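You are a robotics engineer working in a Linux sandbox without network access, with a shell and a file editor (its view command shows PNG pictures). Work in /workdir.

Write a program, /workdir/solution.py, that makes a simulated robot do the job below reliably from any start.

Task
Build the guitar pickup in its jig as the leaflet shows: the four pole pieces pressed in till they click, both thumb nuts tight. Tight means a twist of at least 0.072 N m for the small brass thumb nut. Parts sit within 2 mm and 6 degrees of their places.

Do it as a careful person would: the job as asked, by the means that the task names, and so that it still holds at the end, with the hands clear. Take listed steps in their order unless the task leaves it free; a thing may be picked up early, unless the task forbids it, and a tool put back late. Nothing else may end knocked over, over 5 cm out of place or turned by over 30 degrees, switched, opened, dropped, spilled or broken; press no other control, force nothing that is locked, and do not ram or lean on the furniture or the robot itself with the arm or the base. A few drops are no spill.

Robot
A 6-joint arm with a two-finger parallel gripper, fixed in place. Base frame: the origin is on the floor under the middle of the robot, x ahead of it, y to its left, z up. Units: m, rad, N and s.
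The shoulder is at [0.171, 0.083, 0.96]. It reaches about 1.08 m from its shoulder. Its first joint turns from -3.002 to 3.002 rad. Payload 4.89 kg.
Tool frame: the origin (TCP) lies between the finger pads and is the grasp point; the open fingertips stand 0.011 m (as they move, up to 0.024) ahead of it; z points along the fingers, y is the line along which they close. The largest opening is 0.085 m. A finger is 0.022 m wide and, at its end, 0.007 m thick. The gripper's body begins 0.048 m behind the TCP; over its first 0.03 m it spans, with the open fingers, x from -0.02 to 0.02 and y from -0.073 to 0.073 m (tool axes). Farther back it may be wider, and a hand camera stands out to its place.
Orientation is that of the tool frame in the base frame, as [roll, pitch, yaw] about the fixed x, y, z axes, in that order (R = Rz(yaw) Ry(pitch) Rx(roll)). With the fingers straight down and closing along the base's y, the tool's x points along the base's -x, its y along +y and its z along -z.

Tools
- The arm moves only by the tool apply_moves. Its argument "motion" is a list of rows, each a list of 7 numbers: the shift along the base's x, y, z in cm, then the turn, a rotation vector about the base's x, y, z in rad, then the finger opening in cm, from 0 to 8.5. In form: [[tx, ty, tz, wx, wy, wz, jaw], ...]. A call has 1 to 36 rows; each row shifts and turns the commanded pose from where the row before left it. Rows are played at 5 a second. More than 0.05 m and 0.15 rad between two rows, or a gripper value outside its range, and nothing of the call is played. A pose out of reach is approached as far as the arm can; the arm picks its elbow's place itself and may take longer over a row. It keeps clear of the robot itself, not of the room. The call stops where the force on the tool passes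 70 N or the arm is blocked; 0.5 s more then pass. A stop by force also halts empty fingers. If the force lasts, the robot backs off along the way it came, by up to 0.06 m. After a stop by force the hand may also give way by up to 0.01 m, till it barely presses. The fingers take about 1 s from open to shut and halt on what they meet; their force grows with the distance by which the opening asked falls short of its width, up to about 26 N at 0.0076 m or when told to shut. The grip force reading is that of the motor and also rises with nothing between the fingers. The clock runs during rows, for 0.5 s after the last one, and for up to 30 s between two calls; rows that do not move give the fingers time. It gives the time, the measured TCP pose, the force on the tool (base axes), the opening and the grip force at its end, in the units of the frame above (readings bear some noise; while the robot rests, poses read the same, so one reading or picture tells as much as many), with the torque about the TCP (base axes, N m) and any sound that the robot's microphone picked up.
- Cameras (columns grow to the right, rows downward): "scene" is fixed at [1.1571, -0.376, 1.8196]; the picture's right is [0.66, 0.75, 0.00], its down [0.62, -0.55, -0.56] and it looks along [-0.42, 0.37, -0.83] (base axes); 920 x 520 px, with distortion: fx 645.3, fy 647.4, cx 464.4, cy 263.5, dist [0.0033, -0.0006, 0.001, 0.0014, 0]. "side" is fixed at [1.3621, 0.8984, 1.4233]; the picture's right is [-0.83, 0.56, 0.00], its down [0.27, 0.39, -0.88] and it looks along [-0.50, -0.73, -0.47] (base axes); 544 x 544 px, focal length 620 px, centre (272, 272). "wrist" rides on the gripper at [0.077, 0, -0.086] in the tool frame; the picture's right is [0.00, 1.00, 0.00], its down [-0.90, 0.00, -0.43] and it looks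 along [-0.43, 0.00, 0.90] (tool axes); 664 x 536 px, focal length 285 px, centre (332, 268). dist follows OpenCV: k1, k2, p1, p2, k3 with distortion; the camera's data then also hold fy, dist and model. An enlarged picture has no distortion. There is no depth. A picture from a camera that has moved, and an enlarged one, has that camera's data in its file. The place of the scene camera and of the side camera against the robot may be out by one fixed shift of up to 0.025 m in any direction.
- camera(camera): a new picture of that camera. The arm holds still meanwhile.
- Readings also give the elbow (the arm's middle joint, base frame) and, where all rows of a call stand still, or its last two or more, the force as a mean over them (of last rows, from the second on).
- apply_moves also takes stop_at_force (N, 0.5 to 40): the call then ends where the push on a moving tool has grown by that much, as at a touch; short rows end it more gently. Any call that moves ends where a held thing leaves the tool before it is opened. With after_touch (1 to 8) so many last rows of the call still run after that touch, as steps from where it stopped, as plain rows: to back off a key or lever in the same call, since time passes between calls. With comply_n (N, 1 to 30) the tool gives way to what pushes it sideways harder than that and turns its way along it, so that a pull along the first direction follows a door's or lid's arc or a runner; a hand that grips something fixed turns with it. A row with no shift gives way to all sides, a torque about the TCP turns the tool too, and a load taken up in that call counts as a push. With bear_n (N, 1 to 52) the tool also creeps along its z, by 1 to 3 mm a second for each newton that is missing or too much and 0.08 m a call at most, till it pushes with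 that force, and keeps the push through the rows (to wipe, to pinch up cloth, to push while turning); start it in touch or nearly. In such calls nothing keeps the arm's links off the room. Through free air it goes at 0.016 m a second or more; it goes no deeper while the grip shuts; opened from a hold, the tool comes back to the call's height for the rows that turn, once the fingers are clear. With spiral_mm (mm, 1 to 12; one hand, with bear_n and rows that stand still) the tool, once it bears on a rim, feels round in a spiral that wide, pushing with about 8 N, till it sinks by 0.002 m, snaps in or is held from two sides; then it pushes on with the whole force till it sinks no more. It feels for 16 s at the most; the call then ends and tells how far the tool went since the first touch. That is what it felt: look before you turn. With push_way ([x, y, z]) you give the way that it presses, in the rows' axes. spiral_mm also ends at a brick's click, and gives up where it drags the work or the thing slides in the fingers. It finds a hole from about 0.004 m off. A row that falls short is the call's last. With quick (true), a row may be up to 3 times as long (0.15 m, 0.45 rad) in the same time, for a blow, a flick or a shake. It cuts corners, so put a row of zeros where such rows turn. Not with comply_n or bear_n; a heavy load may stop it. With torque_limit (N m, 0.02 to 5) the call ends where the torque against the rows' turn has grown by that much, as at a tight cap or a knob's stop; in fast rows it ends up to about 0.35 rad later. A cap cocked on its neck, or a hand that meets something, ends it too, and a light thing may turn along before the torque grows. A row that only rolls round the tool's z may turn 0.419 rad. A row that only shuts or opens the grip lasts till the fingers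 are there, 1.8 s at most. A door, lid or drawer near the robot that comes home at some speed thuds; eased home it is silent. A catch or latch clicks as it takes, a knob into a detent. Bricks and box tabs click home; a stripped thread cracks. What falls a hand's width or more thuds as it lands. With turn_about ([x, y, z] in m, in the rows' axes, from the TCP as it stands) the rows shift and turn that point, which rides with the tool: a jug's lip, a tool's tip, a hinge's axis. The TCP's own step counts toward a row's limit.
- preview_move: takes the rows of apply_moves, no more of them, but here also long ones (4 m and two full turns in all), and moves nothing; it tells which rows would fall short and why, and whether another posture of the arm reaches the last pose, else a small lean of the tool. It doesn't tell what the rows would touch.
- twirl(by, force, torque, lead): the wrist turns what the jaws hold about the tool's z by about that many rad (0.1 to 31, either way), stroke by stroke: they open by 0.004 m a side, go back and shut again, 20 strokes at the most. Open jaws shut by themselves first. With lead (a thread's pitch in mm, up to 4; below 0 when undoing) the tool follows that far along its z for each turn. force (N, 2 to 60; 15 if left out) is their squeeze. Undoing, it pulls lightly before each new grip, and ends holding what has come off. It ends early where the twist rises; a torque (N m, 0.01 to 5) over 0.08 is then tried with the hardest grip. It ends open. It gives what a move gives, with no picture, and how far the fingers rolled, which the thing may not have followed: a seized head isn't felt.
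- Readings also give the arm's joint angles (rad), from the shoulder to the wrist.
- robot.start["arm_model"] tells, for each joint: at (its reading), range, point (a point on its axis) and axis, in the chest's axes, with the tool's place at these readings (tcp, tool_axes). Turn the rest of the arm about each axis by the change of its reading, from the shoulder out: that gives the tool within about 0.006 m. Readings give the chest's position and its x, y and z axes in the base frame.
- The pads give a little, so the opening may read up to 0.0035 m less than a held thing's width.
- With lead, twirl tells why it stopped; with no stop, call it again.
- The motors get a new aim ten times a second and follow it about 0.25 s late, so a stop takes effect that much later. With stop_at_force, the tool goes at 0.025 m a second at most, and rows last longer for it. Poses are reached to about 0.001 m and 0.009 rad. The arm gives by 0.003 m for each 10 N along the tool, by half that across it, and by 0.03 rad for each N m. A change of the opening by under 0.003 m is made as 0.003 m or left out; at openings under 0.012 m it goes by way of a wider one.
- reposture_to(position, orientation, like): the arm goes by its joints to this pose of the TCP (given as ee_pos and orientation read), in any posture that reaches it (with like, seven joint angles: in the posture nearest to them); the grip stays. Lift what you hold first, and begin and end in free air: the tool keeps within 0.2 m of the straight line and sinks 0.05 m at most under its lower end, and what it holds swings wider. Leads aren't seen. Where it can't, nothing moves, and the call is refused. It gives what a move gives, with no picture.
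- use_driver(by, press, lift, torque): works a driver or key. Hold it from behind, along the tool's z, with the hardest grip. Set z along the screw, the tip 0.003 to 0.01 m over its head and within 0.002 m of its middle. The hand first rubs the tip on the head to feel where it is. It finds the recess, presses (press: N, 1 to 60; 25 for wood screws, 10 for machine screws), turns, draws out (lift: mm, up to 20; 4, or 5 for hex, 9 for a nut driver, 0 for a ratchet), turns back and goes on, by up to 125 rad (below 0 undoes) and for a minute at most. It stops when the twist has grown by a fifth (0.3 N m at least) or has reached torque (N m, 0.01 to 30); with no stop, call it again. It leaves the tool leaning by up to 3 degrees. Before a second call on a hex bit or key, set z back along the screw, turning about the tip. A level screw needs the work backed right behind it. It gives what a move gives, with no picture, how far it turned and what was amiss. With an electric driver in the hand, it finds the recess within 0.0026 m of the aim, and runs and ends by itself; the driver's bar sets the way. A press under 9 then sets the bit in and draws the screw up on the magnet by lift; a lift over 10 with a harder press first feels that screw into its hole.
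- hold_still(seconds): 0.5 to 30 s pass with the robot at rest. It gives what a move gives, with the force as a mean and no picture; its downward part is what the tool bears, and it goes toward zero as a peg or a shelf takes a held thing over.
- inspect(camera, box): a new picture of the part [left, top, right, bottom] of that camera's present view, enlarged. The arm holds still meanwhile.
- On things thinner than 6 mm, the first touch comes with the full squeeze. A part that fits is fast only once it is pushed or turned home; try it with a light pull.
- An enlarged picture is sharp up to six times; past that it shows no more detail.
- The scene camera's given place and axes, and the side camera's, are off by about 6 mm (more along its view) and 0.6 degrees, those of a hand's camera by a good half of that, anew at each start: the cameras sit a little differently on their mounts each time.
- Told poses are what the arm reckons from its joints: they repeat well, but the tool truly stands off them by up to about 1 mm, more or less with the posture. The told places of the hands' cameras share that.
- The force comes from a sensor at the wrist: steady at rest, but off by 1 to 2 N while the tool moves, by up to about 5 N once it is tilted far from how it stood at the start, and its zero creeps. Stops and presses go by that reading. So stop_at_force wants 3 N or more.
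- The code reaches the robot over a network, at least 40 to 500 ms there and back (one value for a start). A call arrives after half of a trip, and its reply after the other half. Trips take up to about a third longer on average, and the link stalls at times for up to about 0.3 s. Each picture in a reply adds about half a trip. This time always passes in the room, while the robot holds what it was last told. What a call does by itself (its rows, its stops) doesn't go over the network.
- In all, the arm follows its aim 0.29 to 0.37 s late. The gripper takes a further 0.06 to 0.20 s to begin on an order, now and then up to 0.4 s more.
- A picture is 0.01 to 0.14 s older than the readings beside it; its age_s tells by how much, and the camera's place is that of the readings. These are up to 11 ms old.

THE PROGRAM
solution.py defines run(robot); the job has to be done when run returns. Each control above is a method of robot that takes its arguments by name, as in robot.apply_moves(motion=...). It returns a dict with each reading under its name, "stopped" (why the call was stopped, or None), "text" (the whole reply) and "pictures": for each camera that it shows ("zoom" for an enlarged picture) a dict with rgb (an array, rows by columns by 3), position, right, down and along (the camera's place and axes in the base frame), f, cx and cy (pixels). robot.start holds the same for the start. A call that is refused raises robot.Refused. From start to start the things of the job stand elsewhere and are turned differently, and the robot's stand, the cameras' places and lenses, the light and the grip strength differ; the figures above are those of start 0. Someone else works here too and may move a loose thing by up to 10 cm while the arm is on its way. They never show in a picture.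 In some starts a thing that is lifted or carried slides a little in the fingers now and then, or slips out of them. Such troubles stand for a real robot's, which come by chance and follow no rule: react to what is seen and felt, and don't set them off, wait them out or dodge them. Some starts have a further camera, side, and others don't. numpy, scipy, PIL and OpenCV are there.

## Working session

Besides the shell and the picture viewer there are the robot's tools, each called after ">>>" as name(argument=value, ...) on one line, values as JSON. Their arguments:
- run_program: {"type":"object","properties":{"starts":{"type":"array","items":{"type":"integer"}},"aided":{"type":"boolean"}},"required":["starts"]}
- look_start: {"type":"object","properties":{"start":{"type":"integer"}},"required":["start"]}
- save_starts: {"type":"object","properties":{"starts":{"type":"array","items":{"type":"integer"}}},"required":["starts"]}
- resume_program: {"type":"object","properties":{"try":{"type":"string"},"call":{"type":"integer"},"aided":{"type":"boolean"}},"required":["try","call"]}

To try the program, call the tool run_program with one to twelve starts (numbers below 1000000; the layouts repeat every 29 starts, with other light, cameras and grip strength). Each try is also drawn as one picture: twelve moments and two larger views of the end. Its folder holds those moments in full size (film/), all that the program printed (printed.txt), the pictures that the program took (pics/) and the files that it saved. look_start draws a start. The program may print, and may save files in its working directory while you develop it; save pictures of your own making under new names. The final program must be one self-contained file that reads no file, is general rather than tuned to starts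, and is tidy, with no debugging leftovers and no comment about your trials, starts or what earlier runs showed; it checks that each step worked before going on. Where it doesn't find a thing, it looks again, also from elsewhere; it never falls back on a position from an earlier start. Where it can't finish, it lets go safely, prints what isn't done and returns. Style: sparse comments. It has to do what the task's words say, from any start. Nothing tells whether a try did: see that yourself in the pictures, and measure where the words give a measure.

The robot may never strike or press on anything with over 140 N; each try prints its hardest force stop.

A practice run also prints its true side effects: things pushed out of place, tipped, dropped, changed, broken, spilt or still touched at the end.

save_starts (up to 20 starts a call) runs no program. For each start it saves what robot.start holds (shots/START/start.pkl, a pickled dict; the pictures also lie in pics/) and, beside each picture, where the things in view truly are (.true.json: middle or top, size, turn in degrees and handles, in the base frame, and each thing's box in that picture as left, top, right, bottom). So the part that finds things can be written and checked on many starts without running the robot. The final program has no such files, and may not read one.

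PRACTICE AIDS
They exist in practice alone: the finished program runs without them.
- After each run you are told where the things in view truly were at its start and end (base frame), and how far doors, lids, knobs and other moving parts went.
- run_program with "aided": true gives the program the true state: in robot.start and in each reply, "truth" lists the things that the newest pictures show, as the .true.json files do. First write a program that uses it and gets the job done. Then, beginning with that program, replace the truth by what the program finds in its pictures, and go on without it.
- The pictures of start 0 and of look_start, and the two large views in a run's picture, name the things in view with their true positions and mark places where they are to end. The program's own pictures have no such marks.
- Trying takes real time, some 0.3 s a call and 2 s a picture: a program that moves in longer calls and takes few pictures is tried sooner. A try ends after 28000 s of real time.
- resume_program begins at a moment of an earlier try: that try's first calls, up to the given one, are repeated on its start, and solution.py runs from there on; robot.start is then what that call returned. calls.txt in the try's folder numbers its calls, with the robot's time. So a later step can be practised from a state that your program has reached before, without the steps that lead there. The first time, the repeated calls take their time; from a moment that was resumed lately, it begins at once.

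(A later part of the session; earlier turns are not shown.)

```bash
cd /workdir && wc -l src/*.py && cat src/a_geom.py src/b_model.py
```

```text
  190 src/a_geom.py
  186 src/b_model.py
  176 src/c_view.py
  142 src/d_arm.py
   52 src/e_calib.py
  202 src/f_find.py
  192 src/g_scene.py
  149 src/h_grasp.py
  239 src/i_look.py
  135 src/j_hand.py
  226 src/k_job.py
 1889 total
"""Builds a guitar pickup in its jig. Lengths are in mm, poses are 4x4 matrices in the base frame."""
import collections
import contextlib
import functools
import itertools
import math

import cv2
import numpy as np
from scipy import ndimage
from scipy.optimize import least_squares
from scipy.spatial import cKDTree
from scipy.spatial.distance import cdist
from scipy.spatial.transform import Rotation

UP = np.array([0., 0., 1.])


# ---------------------------------------------------------------- geometry

def pose(at=(0, 0, 0), turn=(0, 0, 0)):
    T = np.eye(4)
    T[:3, :3] = Rotation.from_rotvec(turn).as_matrix()
    T[:3, 3] = at
    return T


def inv(T):
    out = np.eye(4)
    out[:3, :3] = T[:3, :3].T
    out[:3, 3] = -T[:3, :3].T @ T[:3, 3]
    return out


def carry(T, points):
    return np.asarray(points, float) @ T[:3, :3].T + T[:3, 3]


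def shifted(T, by):
    return pose(by) @ T


def turned(T, turn, about=None):
    about = T[:3, 3] if about is None else np.asarray(about, float)
    return pose(about, turn) @ pose(-about) @ T


def rotvec(T):
    return Rotation.from_matrix(T[:3, :3]).as_rotvec()


def difference(A, B):
    """Shift and turn, in base axes, that lead from B to A."""
    return np.r_[A[:3, 3] - B[:3, 3], rotvec(A @ inv(B))]


def norm(v):
    return float(np.linalg.norm(v))


def unit(v):
    return v / (np.linalg.norm(v, axis=-1, keepdims=True) + 1e-12)


def yaw_of(T):
    return math.atan2(T[1, 0], T[0, 0])


def tilt_of(T):
    return math.acos(np.clip(T[2, 2], -1, 1))


def wrap(angle, period=2 * math.pi):
    return (angle + period / 2) % period - period / 2


def turn_between(a, b):
    axis = np.cross(a, b)
    return unit(axis) * math.atan2(norm(axis), np.dot(a, b))


def rounded(length, width, radius=0., x=0., y=0.):
    corners = []
    for k, (sx, sy) in enumerate(((1, 1), (-1, 1), (-1, -1), (1, -1))):
        a = (k + np.linspace(0, 1, 7 if radius else 1)) * math.pi / 2
        corners.append(np.c_[x + sx * (length / 2 - radius) + radius * np.cos(a),
                             y + sy * (width / 2 - radius) + radius * np.sin(a)])
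    return np.vstack(corners)


def circle(diameter, x=0.):
    return rounded(diameter, diameter, diameter / 2, x)


def trace(outline, step):
    """Evenly spread points of a closed outline, with their tangents."""
    ring = np.vstack([outline, outline[:1]])
    run = np.r_[0, np.cumsum(np.linalg.norm(np.diff(ring, axis=0), axis=1))]
    count = max(20, round(run[-1] / step))
    at = (np.arange(count) + .5) * run[-1] / count
    here, ahead, behind = (np.c_[np.interp((at + d) % run[-1], run, ring[:, 0]),
                                 np.interp((at + d) % run[-1], run, ring[:, 1])] for d in (0, .3, -.3))
    return here, unit(ahead - behind)


class Shape:
    """A solid of upright prisms (outline, foot, top), holes (outline, foot, top) and rods (x, diameter, foot, top)."""
    CELL = .25

    def __init__(self, prisms, holes=(), rods=(), step=2.):
        self.rods = rods
        solids = list(prisms) + [(circle(d, x), z0, z1) for x, d, z0, z1 in rods]
        corners = np.vstack([o for o, _, _ in solids])
        self.lo = np.r_[corners.min(0), min(s[1] for s in solids)]
        self.hi = np.r_[corners.max(0), max(s[2] for s in solids)]
        self.middle = (self.lo + self.hi) / 2
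        self.radius = norm(self.hi - self.lo) / 2
        size = np.ceil((self.hi - self.lo)[:2] / self.CELL).astype(int) + 9
        self.foot, self.top = np.full(size, np.inf), np.full(size, -np.inf)
        for outline, z0, z1 in solids:
            inner = self._cells(outline)
            self.foot[inner] = np.minimum(self.foot[inner], z0)
            self.top[inner] = np.maximum(self.top[inner], z1)
        for outline, z0, _ in holes:
            self.top[self._cells(outline)] = z0
        self.core = ndimage.minimum_filter(self.top, 3)
        edges = []
        rims = [(o, z, face) for o, z0, z1 in prisms for z, face in ((z1, 1), (z0, -1))]
        rims += [(o[::-1], z, face) for o, z0, z1 in holes for z, face in ((z1, 1), (z0, -1)) if face > 0 or z0 == 0]
        for outline, z, face in rims:
            p, t = trace(outline, step)
            flat = np.zeros(len(p))
            edges.append(np.c_[p, flat + z, t, flat, t[:, 1], -t[:, 0], flat, flat + face])
        edges = np.vstack(edges)
        free = ~self.inside(edges[:, :3] + .8 * edges[:, 6:9] - .3 * edges[:, 9:] * UP)
        self.edges = edges[free]
        self.cloud = self._surface(solids)
        self.body = self._interior()

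    def _cells(self, outline):
        mask = np.zeros(self.top.shape, np.uint8)
        corners = ((outline - self.lo[:2]) / self.CELL + 4)[:, ::-1]
        return cv2.fillPoly(mask, [np.round(corners * 16).astype(np.int32)], 1, shift=4) > 0

    def index(self, p):
        cell = np.round((p[..., :2] - self.lo[:2]) / self.CELL + 4).astype(int)
        return np.clip(cell[..., 0], 0, len(self.top) - 1), np.clip(cell[..., 1], 0, self.top.shape[1] - 1)

    def _surface(self, solids):
        walls = [np.c_[p, np.full(len(p), z)] for outline, z0, z1 in solids for p in [trace(outline, 2.)[0]]
                 for z in np.linspace(z0, z1, 2 + int((z1 - z0) / 4))]
        grid = np.stack(np.meshgrid(*(np.arange(self.lo[k] + 1.5, self.hi[k], 3.) for k in (0, 1))), -1).reshape(-1, 2)
        foot, top = self.foot[self.index(grid)], self.top[self.index(grid)]
        return np.vstack(walls + [np.c_[grid, z][top > foot] for z in (foot, top)] + [self.edges[self.edges[:, 9] > 0, :3]])

    def _interior(self, depth=1.2, count=800):
        points = np.random.default_rng(0).uniform(self.lo, self.hi, (40 * count, 3))
        around = depth * np.vstack([np.eye(3), -np.eye(3)])
        return points[self.inside(points[:, None] + around).all(1)][:count]

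    def inside(self, p):
        cell = self.index(p)
        return (p[..., 2] < self.core[cell] - .2) & (p[..., 2] > self.foot[cell] + .05)

    def hides(self, points, eye):
        """Which of the points this solid hides from the eye; all in its own frame."""
        way = unit(eye - points)
        with np.errstate(divide='ignore', invalid='ignore'):
            a, b = (self.lo - points) / way, (self.hi - points) / way
        near = np.fmax(np.fmin(a, b).max(1), .5)
        far = np.fmax(a, b).min(1)
        hidden = far > near
        reach = near[hidden, None] + (far - near)[hidden, None] * np.linspace(.02, .98, 14)
        hidden[hidden] = self.inside(points[hidden, None] + reach[..., None] * way[hidden, None]).any(1)
        return hidden

    def contour(self, eye):
        """Points and tangents of the edges that show from the eye."""
        p, t, side, face = self.edges[:, :3], self.edges[:, 3:6], self.edges[:, 6:9], self.edges[:, 9]
        way = unit(eye - p)
        shows = ((way * side).sum(1) > .05) | (way[:, 2] * face > 0)
        points, tangents = [p[shows]], [t[shows]]
        for x, diameter, z0, z1 in self.rods:
            axis = np.array([[x, 0, z] for z in np.arange(z0 + 1.5, z1 - 1, 1.5)])
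            across = unit(np.cross(UP, eye - axis[0])) * diameter / 2
            points += [axis + across, axis - across]
            tangents.append(np.tile(UP, (2 * len(axis), 1)))
        points, tangents = np.vstack(points), np.vstack(tangents)
        shows = ~self.hides(points, eye)
        return points[shows], tangents[shows]


# ---------------------------------------------------------------- the hand

def tip_reach(gap):
    """How far the fingertips stand ahead of the TCP."""
    return math.sqrt(56. ** 2 - (gap / 2 - 6.8) ** 2) - 31.9


def hand_outline(gap):
    """Corner pairs of boxes, in the tool frame, that cover what the camera sees of the hand."""
    tip, inner = tip_reach(gap), gap / 2
    boxes = [((-11.7, inner - .3, tip - 38), (11.7, inner + 8, tip + 2)),
             ((-9, inner + 6, tip - 38), (9, inner + 16, tip - 9)),
             ((-18, inner + 1, tip - 52), (18, inner + 32, tip - 35)),
             ((-20, min(inner, 20), -75), (20, max(inner + 33, 61), tip - 50))]
    boxes += [((lo[0], -hi[1], lo[2]), (hi[0], -lo[1], hi[2])) for lo, hi in boxes]
    return boxes + [((-32, -38, -90), (32, 38, -52))]


def hand_steps(shut, wide):
    """The hand's underside while the fingers go from one opening to the other: x from and to, |y| from and to, z."""
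    tip, inner, outer = tip_reach(shut), shut / 2, wide / 2
    return np.array([(-11, 11, inner, outer + 6.8, tip), (-11, 11, inner, outer + 12.3, tip - 5.3),
                     (-11, 11, inner, outer + 17, tip - 15), (-20, 20, -9, outer + 33, tip - 35),
                     (-22, 22, -9, max(outer + 33, 60), -46), (-42, 42, -9, 45, -74), (0, 105, -9, 45, -60)])


@functools.cache
def underside(shut, wide):
    def spread(a, b):
        return np.linspace(a, b, 2 + int((b - a) / 10))

    return np.array([(x, side * y, z) for x0, x1, y0, y1, z in hand_steps(shut, wide)
                     for x in spread(x0, x1) for y in spread(max(y0, 0), y1) for side in (1, -1)])


def hand_points(tool, shut, wide):
    return carry(tool, underside(round(shut), round(wide)))


def headroom(tool, points, shut, wide, margin):
    """How far the hand can advance along its fingers before it comes to one of the points."""
    x, y, z = carry(inv(tool), points).T
    y, room = abs(y), 999.
    for x0, x1, y0, y1, bottom in hand_steps(shut, wide):
        under = (x > x0 - margin) & (x < x1 + margin) & (y > y0 - margin) & (y < y1 + margin)
        room = min(room, z[under].min(initial=999.) - bottom)
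    return room


MOUNT = pose((76.9, 0, -85.4), (0, -.4442, 0)) @ pose(turn=(0, 0, math.pi / 2))
DOWN = pose(turn=(0, math.pi, 0))


def hand_pose(at, yaw=0., lean=(0, 0, 0)):
    """Fingers down; at yaw 0 the camera is on the robot's side."""
    return pose(at, lean) @ pose(turn=(0, 0, yaw)) @ DOWN


def yaw_and_lean(T):
    lean = turn_between(UP, -T[:3, 2])
    return yaw_of(pose(turn=-lean) @ T @ inv(DOWN)), lean


def between(A, B, share):
    return hand_pose(*(a + (b - a) * share for a, b in zip((A[:3, 3], *yaw_and_lean(A)), (B[:3, 3], *yaw_and_lean(B)))))


# ---------------------------------------------------------------- the things

NAMES = {'base': 'base plate', 'pole': 'pole piece', 'coil': 'coil', 'fibre': 'fibre plate', 'cover': 'cover',
         'ring': 'mounting ring', 'nut': 'thumb nut', 'rack': 'rack of pole pieces'}
POLE_X, STUD_X, RACK_X = (-22.5, -7.5, 7.5, 22.5), (-50, 50), (-54, -18, 18, 54)


def bores(diameter, places, top, foot=0):
    return [(circle(diameter, x), foot, top) for x in places]


def bracket(side):
    return side * np.array([(34.2, -23.9), (66.9, -23.9), (66.9, 23.9), (34.2, 23.9),
                            (34.2, 15.8), (58.8, 15.8), (58.8, -15.8), (34.2, -15.8)])


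SHAPES = {
    'base': Shape([(rounded(116, 30, 3), 0, 4.9)], bores(6.5, POLE_X, 4.9, 1), [(x, 4, 4.9, 30) for x in STUD_X]),
    'pole': Shape([(circle(4.4), 0, 26)], rods=[(0, 6, .5, 25.5)]),
    'coil': Shape([(rounded(68.6, 21.7, 10.85), 0, 11)], [(rounded(53, 7.8, 3.9), 0, 11)]),
    'fibre': Shape([(rounded(69, 22, 5.2), 0, 3)], bores(7.15, POLE_X, 3)),
    'cover': Shape([(rounded(79, 29.6, 5), 0, 21.5), (rounded(114, 16, 3), 0, 12)],
                   bores(7.35, POLE_X, 21.5) + bores(4.9, STUD_X, 12)),
    'ring': Shape([(rounded(124, 46, 6), 0, 5)], [(rounded(80.6, 31.3, 2), 0, 5)] + bores(5, STUD_X, 5)),
    'nut': Shape([(circle(14.5), 4.7, 13.8), (circle(9), 0, 4.7)], bores(4.6, [0], 13.8),
                 [(0, 14.5, 4.7, 13.8), (0, 9, 0, 4.7)]),
    'stud': Shape([(circle(4), 7.9, 8)], rods=[(0, 4, 0, 7.9)]),
    'jig': Shape([(rounded(155.3, 55.7), 0, 7.8)] + [(bracket(side), 7.8, 12.4) for side in (1, -1)]),
    'rack': Shape([(rounded(140, 24), 0, 11.8)], bores(6.8, RACK_X, 11.8, 4.5)),
    'rest': Shape([(rounded(58, 44), 0, 2.8)] + [(rounded(7.8, 44, 0, x), 2.8, 9.9) for x in (-24, 24)]),
}
SHAPES['jig'].body = SHAPES['jig'].body[SHAPES['jig'].body[:, 2] > 8]

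# Colour against the bench's wood, as logs of red to green, green to blue and brightness; then the spread of each.
COLOURS = {
    'base': ((-.08, -.25, -1.13), (.06, .1, .35)),
    'pole': ((-.05, -.17, -.5), (.07, .12, .45)),
    'coil': ((.53, .52, -.8), (.15, .2, .55)),
    'fibre': ((.85, -.08, -1.), (.15, .12, .45)),
    'cover': ((-.05, -.02, .2), (.06, .07, .18)),
    'ring': ((.31, .11, -.69), (.08, .11, .3)),
    'nut': ((.15, .58, -.15), (.12, .2, .6)),
    'jig': ((.14, -.1, -.9), (.08, .1, .35)),
    'rack': ((.09, .14, -.18), (.05, .07, .2)),
    'rest': ((.07, .12, -.1), (.05, .07, .2)),
}
PLATES, ROUND, FIXTURES = ('base', 'fibre', 'ring'), ('pole', 'nut'), ('jig', 'rack', 'rest')
REVERSIBLE = ('pole', 'coil', 'fibre', 'ring')
QUARTER = math.pi / 2

# The rolls about its own x at which a part comes to rest, and from how far past such a roll it falls back to it.
LIES = {'base': (0, 2.11), 'pole': (0, QUARTER), 'coil': (0, QUARTER), 'fibre': (0,), 'cover': (0, QUARTER, math.pi),
        'ring': (0,), 'nut': (0, QUARTER, math.pi)}
TIPS = {'base': 1.15, 'pole': 0, 'coil': .85, 'fibre': 1.1, 'cover': .7, 'ring': 1.1, 'nut': 0}


def lowest(shape, T):
    return carry(T, shape.cloud)[:, 2].min()


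@functools.cache
def resting(kind, roll):
    """A thing's pose where it lies at that roll on the plane z = 0, with its middle over the origin."""
    T = pose(turn=(roll, 0, 0))
    return shifted(T, -np.r_[carry(T, SHAPES[kind].middle)[:2], lowest(SHAPES[kind], T)])


def end_for_end(kind, T):
    return T @ turned(np.eye(4), (0, math.pi, 0), SHAPES[kind].middle)


def tidied(kind, T):
    """Of the poses that look alike, the most upright one, with its y pointing upward if it has toppled."""
    if kind in REVERSIBLE and T[2, 2] < 0:
        T = end_for_end(kind, T)
    return T @ pose(turn=(0, 0, math.atan2(-T[2, 0], T[2, 1]) if kind in ROUND else math.pi * (T[2, 1] < -.5)))


def nearest_lie(kind, T):
    return min(LIES.get(kind, (0,)), key=lambda roll: abs(roll - tilt_of(T)))


class Hold:
    """Two faces to grip; their frame lies midway between their upper brims, with y across them."""

    def __init__(self, brim, width, half_length, height, overlap=0., roll=0., turn=0., cost=0.):
        self.frame = pose(brim, (-roll, 0, 0)) @ pose(turn=(0, 0, turn))
        self.width, self.half_length, self.height, self.depth, self.cost = width, half_length, height, height + overlap, cost


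HOLDS = {
    'base': [Hold((0, 0, 4.9), 30, 55, 4.9, .5), Hold((0, 15, 2.45), 4.9, 35, 12, roll=QUARTER)]
    + [Hold((x, 0, 30), 4, 2, 13, turn=QUARTER, cost=4) for x in STUD_X],
    'pole': [Hold((0, 0, 26), 6, 2, 9), Hold((0, 0, 13), 6, 11, 3, .5, QUARTER, QUARTER),
             Hold((0, 1, 13), 26, 1, 3, 1.5, QUARTER, cost=1)],
    'coil': [Hold((0, 0, 11), 21.7, 23, 8), Hold((0, 0, 11), 68.6, 2, 8, turn=QUARTER, cost=.7),
             Hold((0, 10.85, 5.5), 11, 23, 10, roll=QUARTER)],
    'fibre': [Hold((0, 0, 3), 22, 29, 3, .7), Hold((0, 0, 3), 69, 6, 3, .7, turn=QUARTER, cost=.7),
              Hold((0, 11, 1.5), 3, 29, 8, roll=QUARTER)],
    'cover': [Hold((0, 0, 21.5), 29.6, 34, 12.5), Hold((0, 0, 21.5), 79, 9, 8, turn=QUARTER, cost=3),
              Hold((0, 14.8, 10.75), 21.5, 34, 12, roll=QUARTER), Hold((0, 0, 0), 29.6, 34, 12, roll=math.pi)],
    'ring': [Hold((0, 0, 5), 46, 56, 5, .7), Hold((0, 23, 2.5), 5, 56, 9, roll=QUARTER)]
    + [Hold((x, 0, 5), 21.7, 3, 5, .7, turn=QUARTER, cost=3) for x in (-51.15, 51.15)],
    'nut': [Hold((0, 0, 13.8), 14.7, 2, 6.8), Hold((0, 0, 9.2), 14.7, 4, 5, roll=QUARTER, turn=QUARTER),
            Hold((0, 2, 6.9), 13.8, 3, 6, roll=QUARTER, cost=1), Hold((0, 0, 4.7), 14.7, 2, 7, roll=math.pi)],
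}

# Where, in a toppled round part's frame, the pads' lower corner goes to turn it by a right angle; and the hand's lean.
CORNERS = {('pole', QUARTER): (0, -3, 20), ('nut', QUARTER): (0, -7.25, 13), ('nut', math.pi): (0, 2.5, 13.8)}
TIPPING_LEAN = 1.

# Height of a part's place over the base plate's underside; how far above that it first meets what guides it;
# and how far above that it may be let go.
Seat = collections.namedtuple('Seat', 'height rim slack')
SEATS = {'base': Seat(0, 4.5, 1.8), 'pole': Seat(1, 4, 3.1), 'coil': Seat(5, 22, 4), 'fibre': Seat(16, 11, 3),
         'cover': Seat(5, 25, 1.8), 'ring': Seat(17, 13, 3), 'nut': Seat(22, 8, 6.2)}
JIG_FLOOR, POLE_IN_RACK = 8.1, 4.5
```

```bash
cd /workdir && cat src/c_view.py src/d_arm.py src/e_calib.py
```

```text
# ---------------------------------------------------------------- pictures

class View:
    """A picture of the hand camera, with the tool's pose and opening at that time."""
    BLURS = (1., 2., 4.)

    def __init__(self, picture, tool, gap, mount):
        self.rgb, self.tool, self.gap = picture['rgb'], tool, gap
        self.f, self.centre = picture['f'], np.array([picture['cx'], picture['cy']]) - .5
        self.fields = {}
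        self.remount(mount)

    def remount(self, mount):
        self.camera = self.tool @ mount
        self.eye, self.to_camera = self.camera[:3, 3], inv(self.camera)
        self.free = np.ones(self.rgb.shape[:2], np.uint8)
        for lo, hi in hand_outline(self.gap):
            corners = carry(self.tool, list(itertools.product(*zip(lo, hi))))
            cv2.fillConvexPoly(self.free, cv2.convexHull(self.project(corners).astype(np.int32)), 0)

    def project(self, points):
        q = carry(self.to_camera, points)
        return self.f * q[..., :2] / np.maximum(q[..., 2:], 1.) + self.centre

    def rays(self, pixels):
        q = (np.asarray(pixels, float) - self.centre) / self.f
        return np.concatenate([q, np.ones_like(q[..., :1])], -1) @ self.camera[:3, :3].T

    def on_level(self, pixels, z):
        rays = self.rays(pixels)
        return self.eye + rays * (z - self.eye[2]) / rays[..., 2:]

    def sees(self, points):
        u, v = np.moveaxis(np.round(self.project(points)).astype(int), -1, 0)
        h, w = self.free.shape
        return (u > 2) & (v > 2) & (u < w - 3) & (v < h - 3) & (self.free[v.clip(0, h - 1), u.clip(0, w - 1)] > 0)

    def sample(self, image, pixels):
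        grid = np.asarray(pixels, np.float32)
        return cv2.remap(image, grid if grid.ndim == 3 else grid[None], None, cv2.INTER_LINEAR,
                         borderMode=cv2.BORDER_REPLICATE)

    def tones(self):
        """Each pixel's colour against that of the bench's wood."""
        r, g, b = np.moveaxis(np.log(cv2.GaussianBlur(self.rgb, (0, 0), 1).astype(np.float32) + 8), -1, 0)
        tones = np.dstack([r - g, g - b, g])
        some = tones[::4, ::4][self.free[::4, ::4] > 0]
        wood = np.array([.2, .34, np.percentile(some[:, 2], 75)])
        for spread in (2, 1.5, 1, 1):
            weight = np.exp(-np.square((some - wood) / (.06, .12, .3) / spread).sum(1) / 2) + 1e-9
            wood = weight @ some / weight.sum()
        return tones - wood.astype(np.float32)

    def beside_edges(self, solids):
        """A mask that blanks out the solids' edges."""
        mask = np.ones_like(self.free)
        for shape, T in solids:
            points, tangents = shape.contour(carry(inv(T), self.eye))
            ends = np.stack([self.project(carry(T, points + side * tangents)) for side in (-1.1, 1.1)], 1)
            width = max(2, round(1.8 * self.f / norm(T[:3, 3] - self.eye)))
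            cv2.polylines(mask, list(np.round(ends.clip(-1e4, 1e4)).astype(np.int32)), False, 0, width)
        return mask

    def field(self, blur):
        if blur not in self.fields:
            self.fields[blur] = edge_field(self.rgb, blur)
        return self.fields[blur]

    def edges_near(self, pixels, normals, span):
        """Offset along each normal of the likeliest edge within span pixels, and its strength."""
        blur = min(self.BLURS, key=lambda b: abs(math.log(b * 5 / span)))
        steps = np.linspace(-1, 1, 13)
        field = self.sample(self.field(blur), pixels[:, None] + (steps * span)[:, None] * normals[:, None])
        nx, ny = normals[:, :1], normals[:, 1:]
        power = np.sqrt(np.maximum(field[..., 0] * (nx * nx - ny * ny) + field[..., 1] * 2 * nx * ny, 0))
        before, here, after = power[:, :-2], power[:, 1:-1], power[:, 2:]
        clarity = here ** 2 / (here ** 2 + FAINT_EDGE ** 2) * ((here >= before) & (here > after))
        rows, best = np.arange(len(pixels)), (clarity * np.exp(-1.5 * steps[1:-1] ** 2)).argmax(1)
        before, here, after = before[rows, best], here[rows, best], after[rows, best]
        between = np.clip((after - before) / (2 * np.maximum(2 * here - before - after, 1e-9)), -.5, .5)
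        return (best - 5 + between) * span / 6, clarity[rows, best]

    def changes_since(self, earlier):
        """How much each pixel stands out as changed against a picture from the same place."""
        pixels = np.indices(self.free.shape)[::-1].transpose(1, 2, 0)
        new, old = (np.log(cv2.GaussianBlur(view.rgb.astype(np.float32), (0, 0), .8) + 20) for view in (self, earlier))
        old = earlier.sample(old, earlier.project(self.eye + 300 * self.rays(pixels)))
        old += np.median((new - old)[self.free > 0], 0)
        change = np.square(new - new.clip(cv2.erode(old, None), cv2.dilate(old, None))).sum(2)
        change = change / (change + .3 ** 2) * self.free
        return cv2.GaussianBlur(change, (0, 0), self.f / 250) - .6 * cv2.GaussianBlur(change, (0, 0), self.f / 40)


FAINT_EDGE = .1


def edge_field(rgb, blur):
    """Colour gradient as a vector of doubled angle; its length is the squared step height."""
    level = cv2.GaussianBlur(np.log(rgb.astype(np.float32) + 25), (0, 0), blur)
    gx, gy = (cv2.Sobel(level, -1, k, 1 - k, scale=math.hypot(blur, 1) * 2.5 / 8) for k in (1, 0))
    return np.dstack([(gx * gx - gy * gy).sum(2), (2 * gx * gy).sum(2)])


def likeness(tones, kind):
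    usual, spread = np.array(COLOURS[kind], np.float32)
    return np.exp(-np.square((tones - usual) / spread).sum(-1) / 4)


def in_sight(points, view, others):
    shows = view.sees(points)
    for other, at in others:
        back = inv(at)
        shows[shows] = ~other.hides(carry(back, points[shows]), carry(back, view.eye))
    return shows


def visible_edges(shape, T, view, others=()):
    """The edges of a shape at T that the view can show, and the count of those that face it."""
    points, tangents = shape.contour(carry(inv(T), view.eye))
    shows = in_sight(carry(T, points), view, others)
    return points[shows], tangents[shows], len(points)


def measure_edges(T, view, points, tangents, span, slide=(0, 0)):
    """For each edge point: miss in mm, clarity, image normal, and how the miss changes with a shift of the point."""
    world = carry(T, points)
    pixels = view.project(world)
    along = unit(view.project(world + .1 * tangents @ T[:3, :3].T) - pixels)
    normals = np.c_[-along[:, 1], along[:, 0]]
    q = carry(view.to_camera, world)
    scale = view.f / np.maximum(q[:, 2], 1.)
    offset, clarity = view.edges_near(pixels + np.outer(scale, slide), normals, max(span * scale.mean(), 2.5))
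    slope = np.c_[normals, -(normals * q[:, :2]).sum(1) / q[:, 2]] @ view.camera[:3, :3].T
    return offset / scale, clarity, normals, slope


# How far a fit may stray, along and about the base's axes.
FREE, LEVEL = np.array([20, 20, 20, .7, .7, .7]), np.array([20, 20, .1, .001, .001, .7])
STEADY, UPRIGHT = np.array([3, 3, .1, .004, .004, .05]), np.array([3, 3, .1, .002, .002, .002])
COARSE, FINE = (4, 3, 2, 1.5, 1, 1), (2, 1.4, 1, .7, .5, .5)
Match = collections.namedtuple('Match', 'pose score scores')


def fit(shape, T, views, spans=FINE, leeway=FREE, others=(), axes=np.eye(3)):
    """Moves the shape from T onto the edges in the views. A view's score is the share of the edges that it bears out."""
    first, slides, scores = T, np.zeros((len(views), 2)), np.zeros(len(views))
    ranges = np.array([norm(T[:3, 3] - view.eye) for view in views])
    stiffness = np.diag(1 / np.square(np.r_[leeway, np.repeat(.1 + ranges / 1500, 2)]))
    stiffness[:6, :6] = np.kron(np.eye(2), axes) @ stiffness[:6, :6] @ np.kron(np.eye(2), axes.T)
    for k, span in enumerate(spans):
        if k % 3 == 0:
            seen = [visible_edges(shape, T, view, others) for view in views]
        H, g = stiffness, -stiffness @ np.r_[difference(T, first), slides.ravel()]
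        for n, (view, (points, tangents, count)) in enumerate(zip(views, seen)):
            scores[n] = 0
            if len(points) < 8:
                continue
            miss, clarity, normals, slope = measure_edges(T, view, points, tangents, span, slides[n])
            pixel = ranges[n] / view.f
            width = max(span * .3, pixel * .8)
            weight = clarity / (1 + (miss / width) ** 2) ** 2 / (2 * width) ** 2
            J = np.zeros((len(points), len(g)))
            J[:, :3], J[:, 3:6] = slope, np.cross(points @ T[:3, :3].T, slope)
            J[:, 6 + 2 * n:8 + 2 * n] = normals
            H, g = H + J.T @ (J * weight[:, None]), g + J.T @ (weight * miss)
            scores[n] = (clarity * np.exp(-(miss / max(.35, pixel)) ** 2)).sum() / max(len(points), count * .55)
        step = np.linalg.solve(H, g)
        T, slides = turned(shifted(T, step[:3]), step[3:6]), slides + step[6:].reshape(-1, 2)
    return Match(T, np.sort(scores)[-2:].mean(), scores)


def best(matches):
    return max(matches, key=lambda match: match.score)


# ---------------------------------------------------------------- the arm

class Trouble(Exception):
    """A step did not work out, and may be tried again."""


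class GiveUp(Exception):
    """The job can't be finished."""


class Arm:
    """Keeps track of the pose that the robot was told, since its moves are relative to that."""
    OPEN = 85.

    def __init__(self, robot):
        self.robot, self.mount, self.jaw, self.sounds = robot, MOUNT, self.OPEN, []
        self.shoulder = 1000 * np.add(robot.start['chest position'], robot.start['arm_model']['point'][0])
        self.read(robot.start)
        self.resync()

    def wrist(self, T):
        """The first joint's angle, and the places of the wrist's joints from the hand back."""
        last = T[:3, 3] - 242 * T[:3, 2]
        x, y, _ = last - self.shoulder
        azimuth = math.atan2(y, x) - math.asin(min(127 / math.hypot(x, y), 1))
        across = np.array([-math.sin(azimuth), math.cos(azimuth), 0])
        middle = last - 100 * unit(np.cross(T[:3, 2], across))
        return azimuth, np.array([last, middle, middle - 127 * across])

    def spare_reach(self, T):
        return 817 - norm(self.wrist(T)[1][-1] - self.shoulder)

    def can_take(self, T, bench):
        """Whether the joints allow the pose, with the wrist well above the bench."""
        (azimuth, joints), (yaw, lean) = self.wrist(T), yaw_and_lean(T)
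        return (abs(yaw) < 3 and abs(azimuth - yaw) < 2.9 - .4 * norm(lean) and norm(lean) < 1.12
                and joints[:, 2].min() > bench + 95 and norm(joints[-1] - self.shoulder) < 814)

    def within_reach(self, T, spare=5., about=None):
        """The pose, leant outward as far as it takes to reach it."""
        axis = unit(np.cross(T[:3, 3] - self.shoulder, UP))
        for lean in np.arange(0, .7, .01):
            leant = turned(T, lean * axis, about)
            if self.spare_reach(leant) > spare:
                break
        return leant

    def read(self, reply):
        self.reply = reply
        self.tool = pose(np.array(reply['ee_pos']) * 1000, Rotation.from_euler('xyz', reply['orientation']).as_rotvec())
        self.gap = reply['finger_gap'] * 1000
        self.force = np.array(reply['force'], float)
        self.sounds += [line for line in reply.get('text', '').splitlines() if line.startswith('heard')]

    def resync(self):
        joints = self.reply['joint angles']
        self.aim, self.yaw, self.landings = self.tool, joints[0] - joints[-1], 0

    def rows(self, target, step=45.):
        (yaw0, lean0), (yaw1, lean1) = yaw_and_lean(self.aim), yaw_and_lean(target)
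        yaw0, self.yaw = self.yaw + wrap(yaw0 - self.yaw), yaw1
        start, way = self.aim[:3, 3], target[:3, 3] - self.aim[:3, 3]
        count = max(1, math.ceil(norm(way) / step), math.ceil((abs(yaw1 - yaw0) + norm(lean1 - lean0)) / .14))
        rows = []
        for share in np.arange(1, count + 1) / count:
            T = hand_pose(start + way * share, yaw0 + (yaw1 - yaw0) * share, lean0 + (lean1 - lean0) * share)
            change, self.aim = difference(T, self.aim), T
            rows.append([*(change[:3] / 10), *change[3:], self.jaw / 10])
        return rows

    def still(self, count=1):
        return [[0., 0., 0., 0., 0., 0., self.jaw / 10]] * count

    def play(self, rows, **options):
        """Plays the rows; tells whether they ran to their end."""
        for k in range(0, len(rows), 36):
            self.read(self.robot.apply_moves(motion=[[float(v) for v in row] for row in rows[k:k + 36]], **options))
            if self.reply['stopped'] or 'out of reach' in self.reply['text']:
                self.resync()
                if 'left the tool' in (self.reply['stopped'] or ''):
                    raise Trouble('the part slipped out of the fingers')
                return False
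        return True

    def go(self, *targets, jaw=None, step=45.):
        """Moves through free air."""
        self.jaw = self.jaw if jaw is None else float(jaw)
        if not self.play([row for target in targets for row in self.rows(target, step)]):
            raise Trouble('the arm did not get through')
        self.landings += 1
        slip = difference(self.tool, self.aim) / min(self.landings + .5, 6)
        self.aim = turned(shifted(self.aim, slip[:3]), slip[3:])

    def settle(self, target, points, within):
        """The arm lands a little off; it lands anew until the points, given in the tool frame, stand right sideways."""
        self.go(target, step=6)
        for k in range(9):
            miss = carry(target, points) - carry(self.tool, points)
            if np.linalg.norm(miss[:, :2], axis=1).max() < within * (1 + k / 10):
                break
            aside = turned(shifted(target, (3 * math.cos(2.4 * k), 3 * math.sin(2.4 * k), 2)), (0, 0, .02 * (-1) ** k))
            self.go(aside, aside, target)

    def feel(self, target, force=4., step=2.):
        """Moves slowly; tells whether the hand met something on the way."""
        way, before = unit(target[:3, 3] - self.aim[:3, 3]), self.force
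        if not self.play(self.rows(target, step), stop_at_force=force):
            return True
        pressing = (before - self.force) @ way > 1.8
        if pressing and force < 6:
            self.play(self.rows(shifted(self.aim, way * (difference(self.tool, self.aim)[:3] @ way))))
        return pressing

    def set_jaw(self, jaw):
        self.jaw = float(min(jaw, self.OPEN))
        self.play(self.still())

    def heard(self, sound):
        return any(sound in line for line in self.sounds)

    def twirl(self, by, torque, lead):
        """Turns what stands between the jaws; tells why it stopped."""
        self.read(self.robot.twirl(by=by, force=15, torque=torque, lead=lead))
        self.resync()
        self.jaw = self.gap
        return self.reply['stopped'] or ''

    def look(self, point, width):
        """An enlarged picture that is about so wide at the point."""
        q = carry(inv(self.tool @ self.mount), point)
        lens = self.robot.start['pictures']['wrist']
        size = np.array(lens['rgb'].shape[1::-1])
        half = size / 2 * np.clip(width * lens['f'] / q[2] / size[0], 1 / 6, 1)
        middle = np.clip(lens['f'] * q[:2] / q[2] + (lens['cx'], lens['cy']), half, size - half)
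        box = [round(float(v)) for v in np.r_[middle - half, middle + half]]
        picture = self.robot.inspect(camera='wrist', box=box)['pictures']['zoom']
        axes = Rotation.from_matrix(np.array([picture[k] for k in ('right', 'down', 'along')]).T)
        told = pose(np.array(picture['position']) * 1000, axes.as_rotvec()) @ inv(MOUNT)
        apart = difference(self.tool, told)
        return View(picture, turned(shifted(told, apart[:3] / 2), apart[3:] * .3), self.gap, self.mount)


# ---------------------------------------------------------------- where the camera really sits

def landmarks(views):
    """Pairs of sight lines, in camera axes, to marks that two of the views share."""
    finder, found, pairs = cv2.SIFT_create(1500, contrastThreshold=.012), [], []
    for view in views:
        grey = cv2.GaussianBlur(cv2.cvtColor(view.rgb, cv2.COLOR_RGB2GRAY), (0, 0), .7)
        marks, looks = finder.detectAndCompute(grey, view.free)
        if len(marks) > 10:
            pixels = np.array([mark.pt for mark in marks]) - .25
            found.append((view, unit(np.c_[(pixels - view.centre) / view.f, np.ones(len(pixels))]), looks))
    for (a, rays_a, looks_a), (b, rays_b, looks_b) in itertools.combinations(found, 2):
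        same = [m for m, rival in cv2.BFMatcher().knnMatch(looks_a, looks_b, k=2) if m.distance < .75 * rival.distance]
        if norm(a.eye - b.eye) > 40:
            pairs.append((a, rays_a[[m.queryIdx for m in same]], b, rays_b[[m.trainIdx for m in same]]))
    return pairs


def triangulate(pairs, mount):
    """The marks' places, and by how much (in mm at 250 mm) their sight lines pass each other."""
    points, misses = [], []
    for a, rays_a, b, rays_b in pairs:
        A, B = a.tool @ mount, b.tool @ mount
        rays_a, rays_b, baseline = rays_a @ A[:3, :3].T, rays_b @ B[:3, :3].T, B[:3, 3] - A[:3, 3]
        normal = np.cross(rays_a, rays_b)
        depth = (np.cross(baseline, rays_b) * normal).sum(1) / (np.square(normal).sum(1) + 1e-12)
        points.append(A[:3, 3] + rays_a * depth[:, None])
        misses.append(unit(normal) @ baseline / np.maximum(abs(depth), 100) * 250)
    return np.vstack(points), np.concatenate(misses)


def commonest_height(points, within):
    z = np.sort(points[:, 2])
    level = z[(np.searchsorted(z, z + within) - np.searchsorted(z, z - within)).argmax()]
    return float(np.median(z[abs(z - level) < within]))


def calibrate(pairs):
    """The mount that makes the sight lines meet. Its shift along the tool stays unknown."""
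    def mount_of(x):
        return turned(shifted(MOUNT, (x[0], x[1], 0)), x[2:] / 1000)

    def misfit(x, scale):
        misses = triangulate(pairs, mount_of(x))[1]
        return np.r_[misses / np.hypot(misses, 2 * scale), x / (4, 4, 12, 12, 12)]

    x = np.zeros(5)
    for scale in (3, 1, .4, .2):
        x = least_squares(misfit, x, args=(scale,)).x
    return mount_of(x)
```

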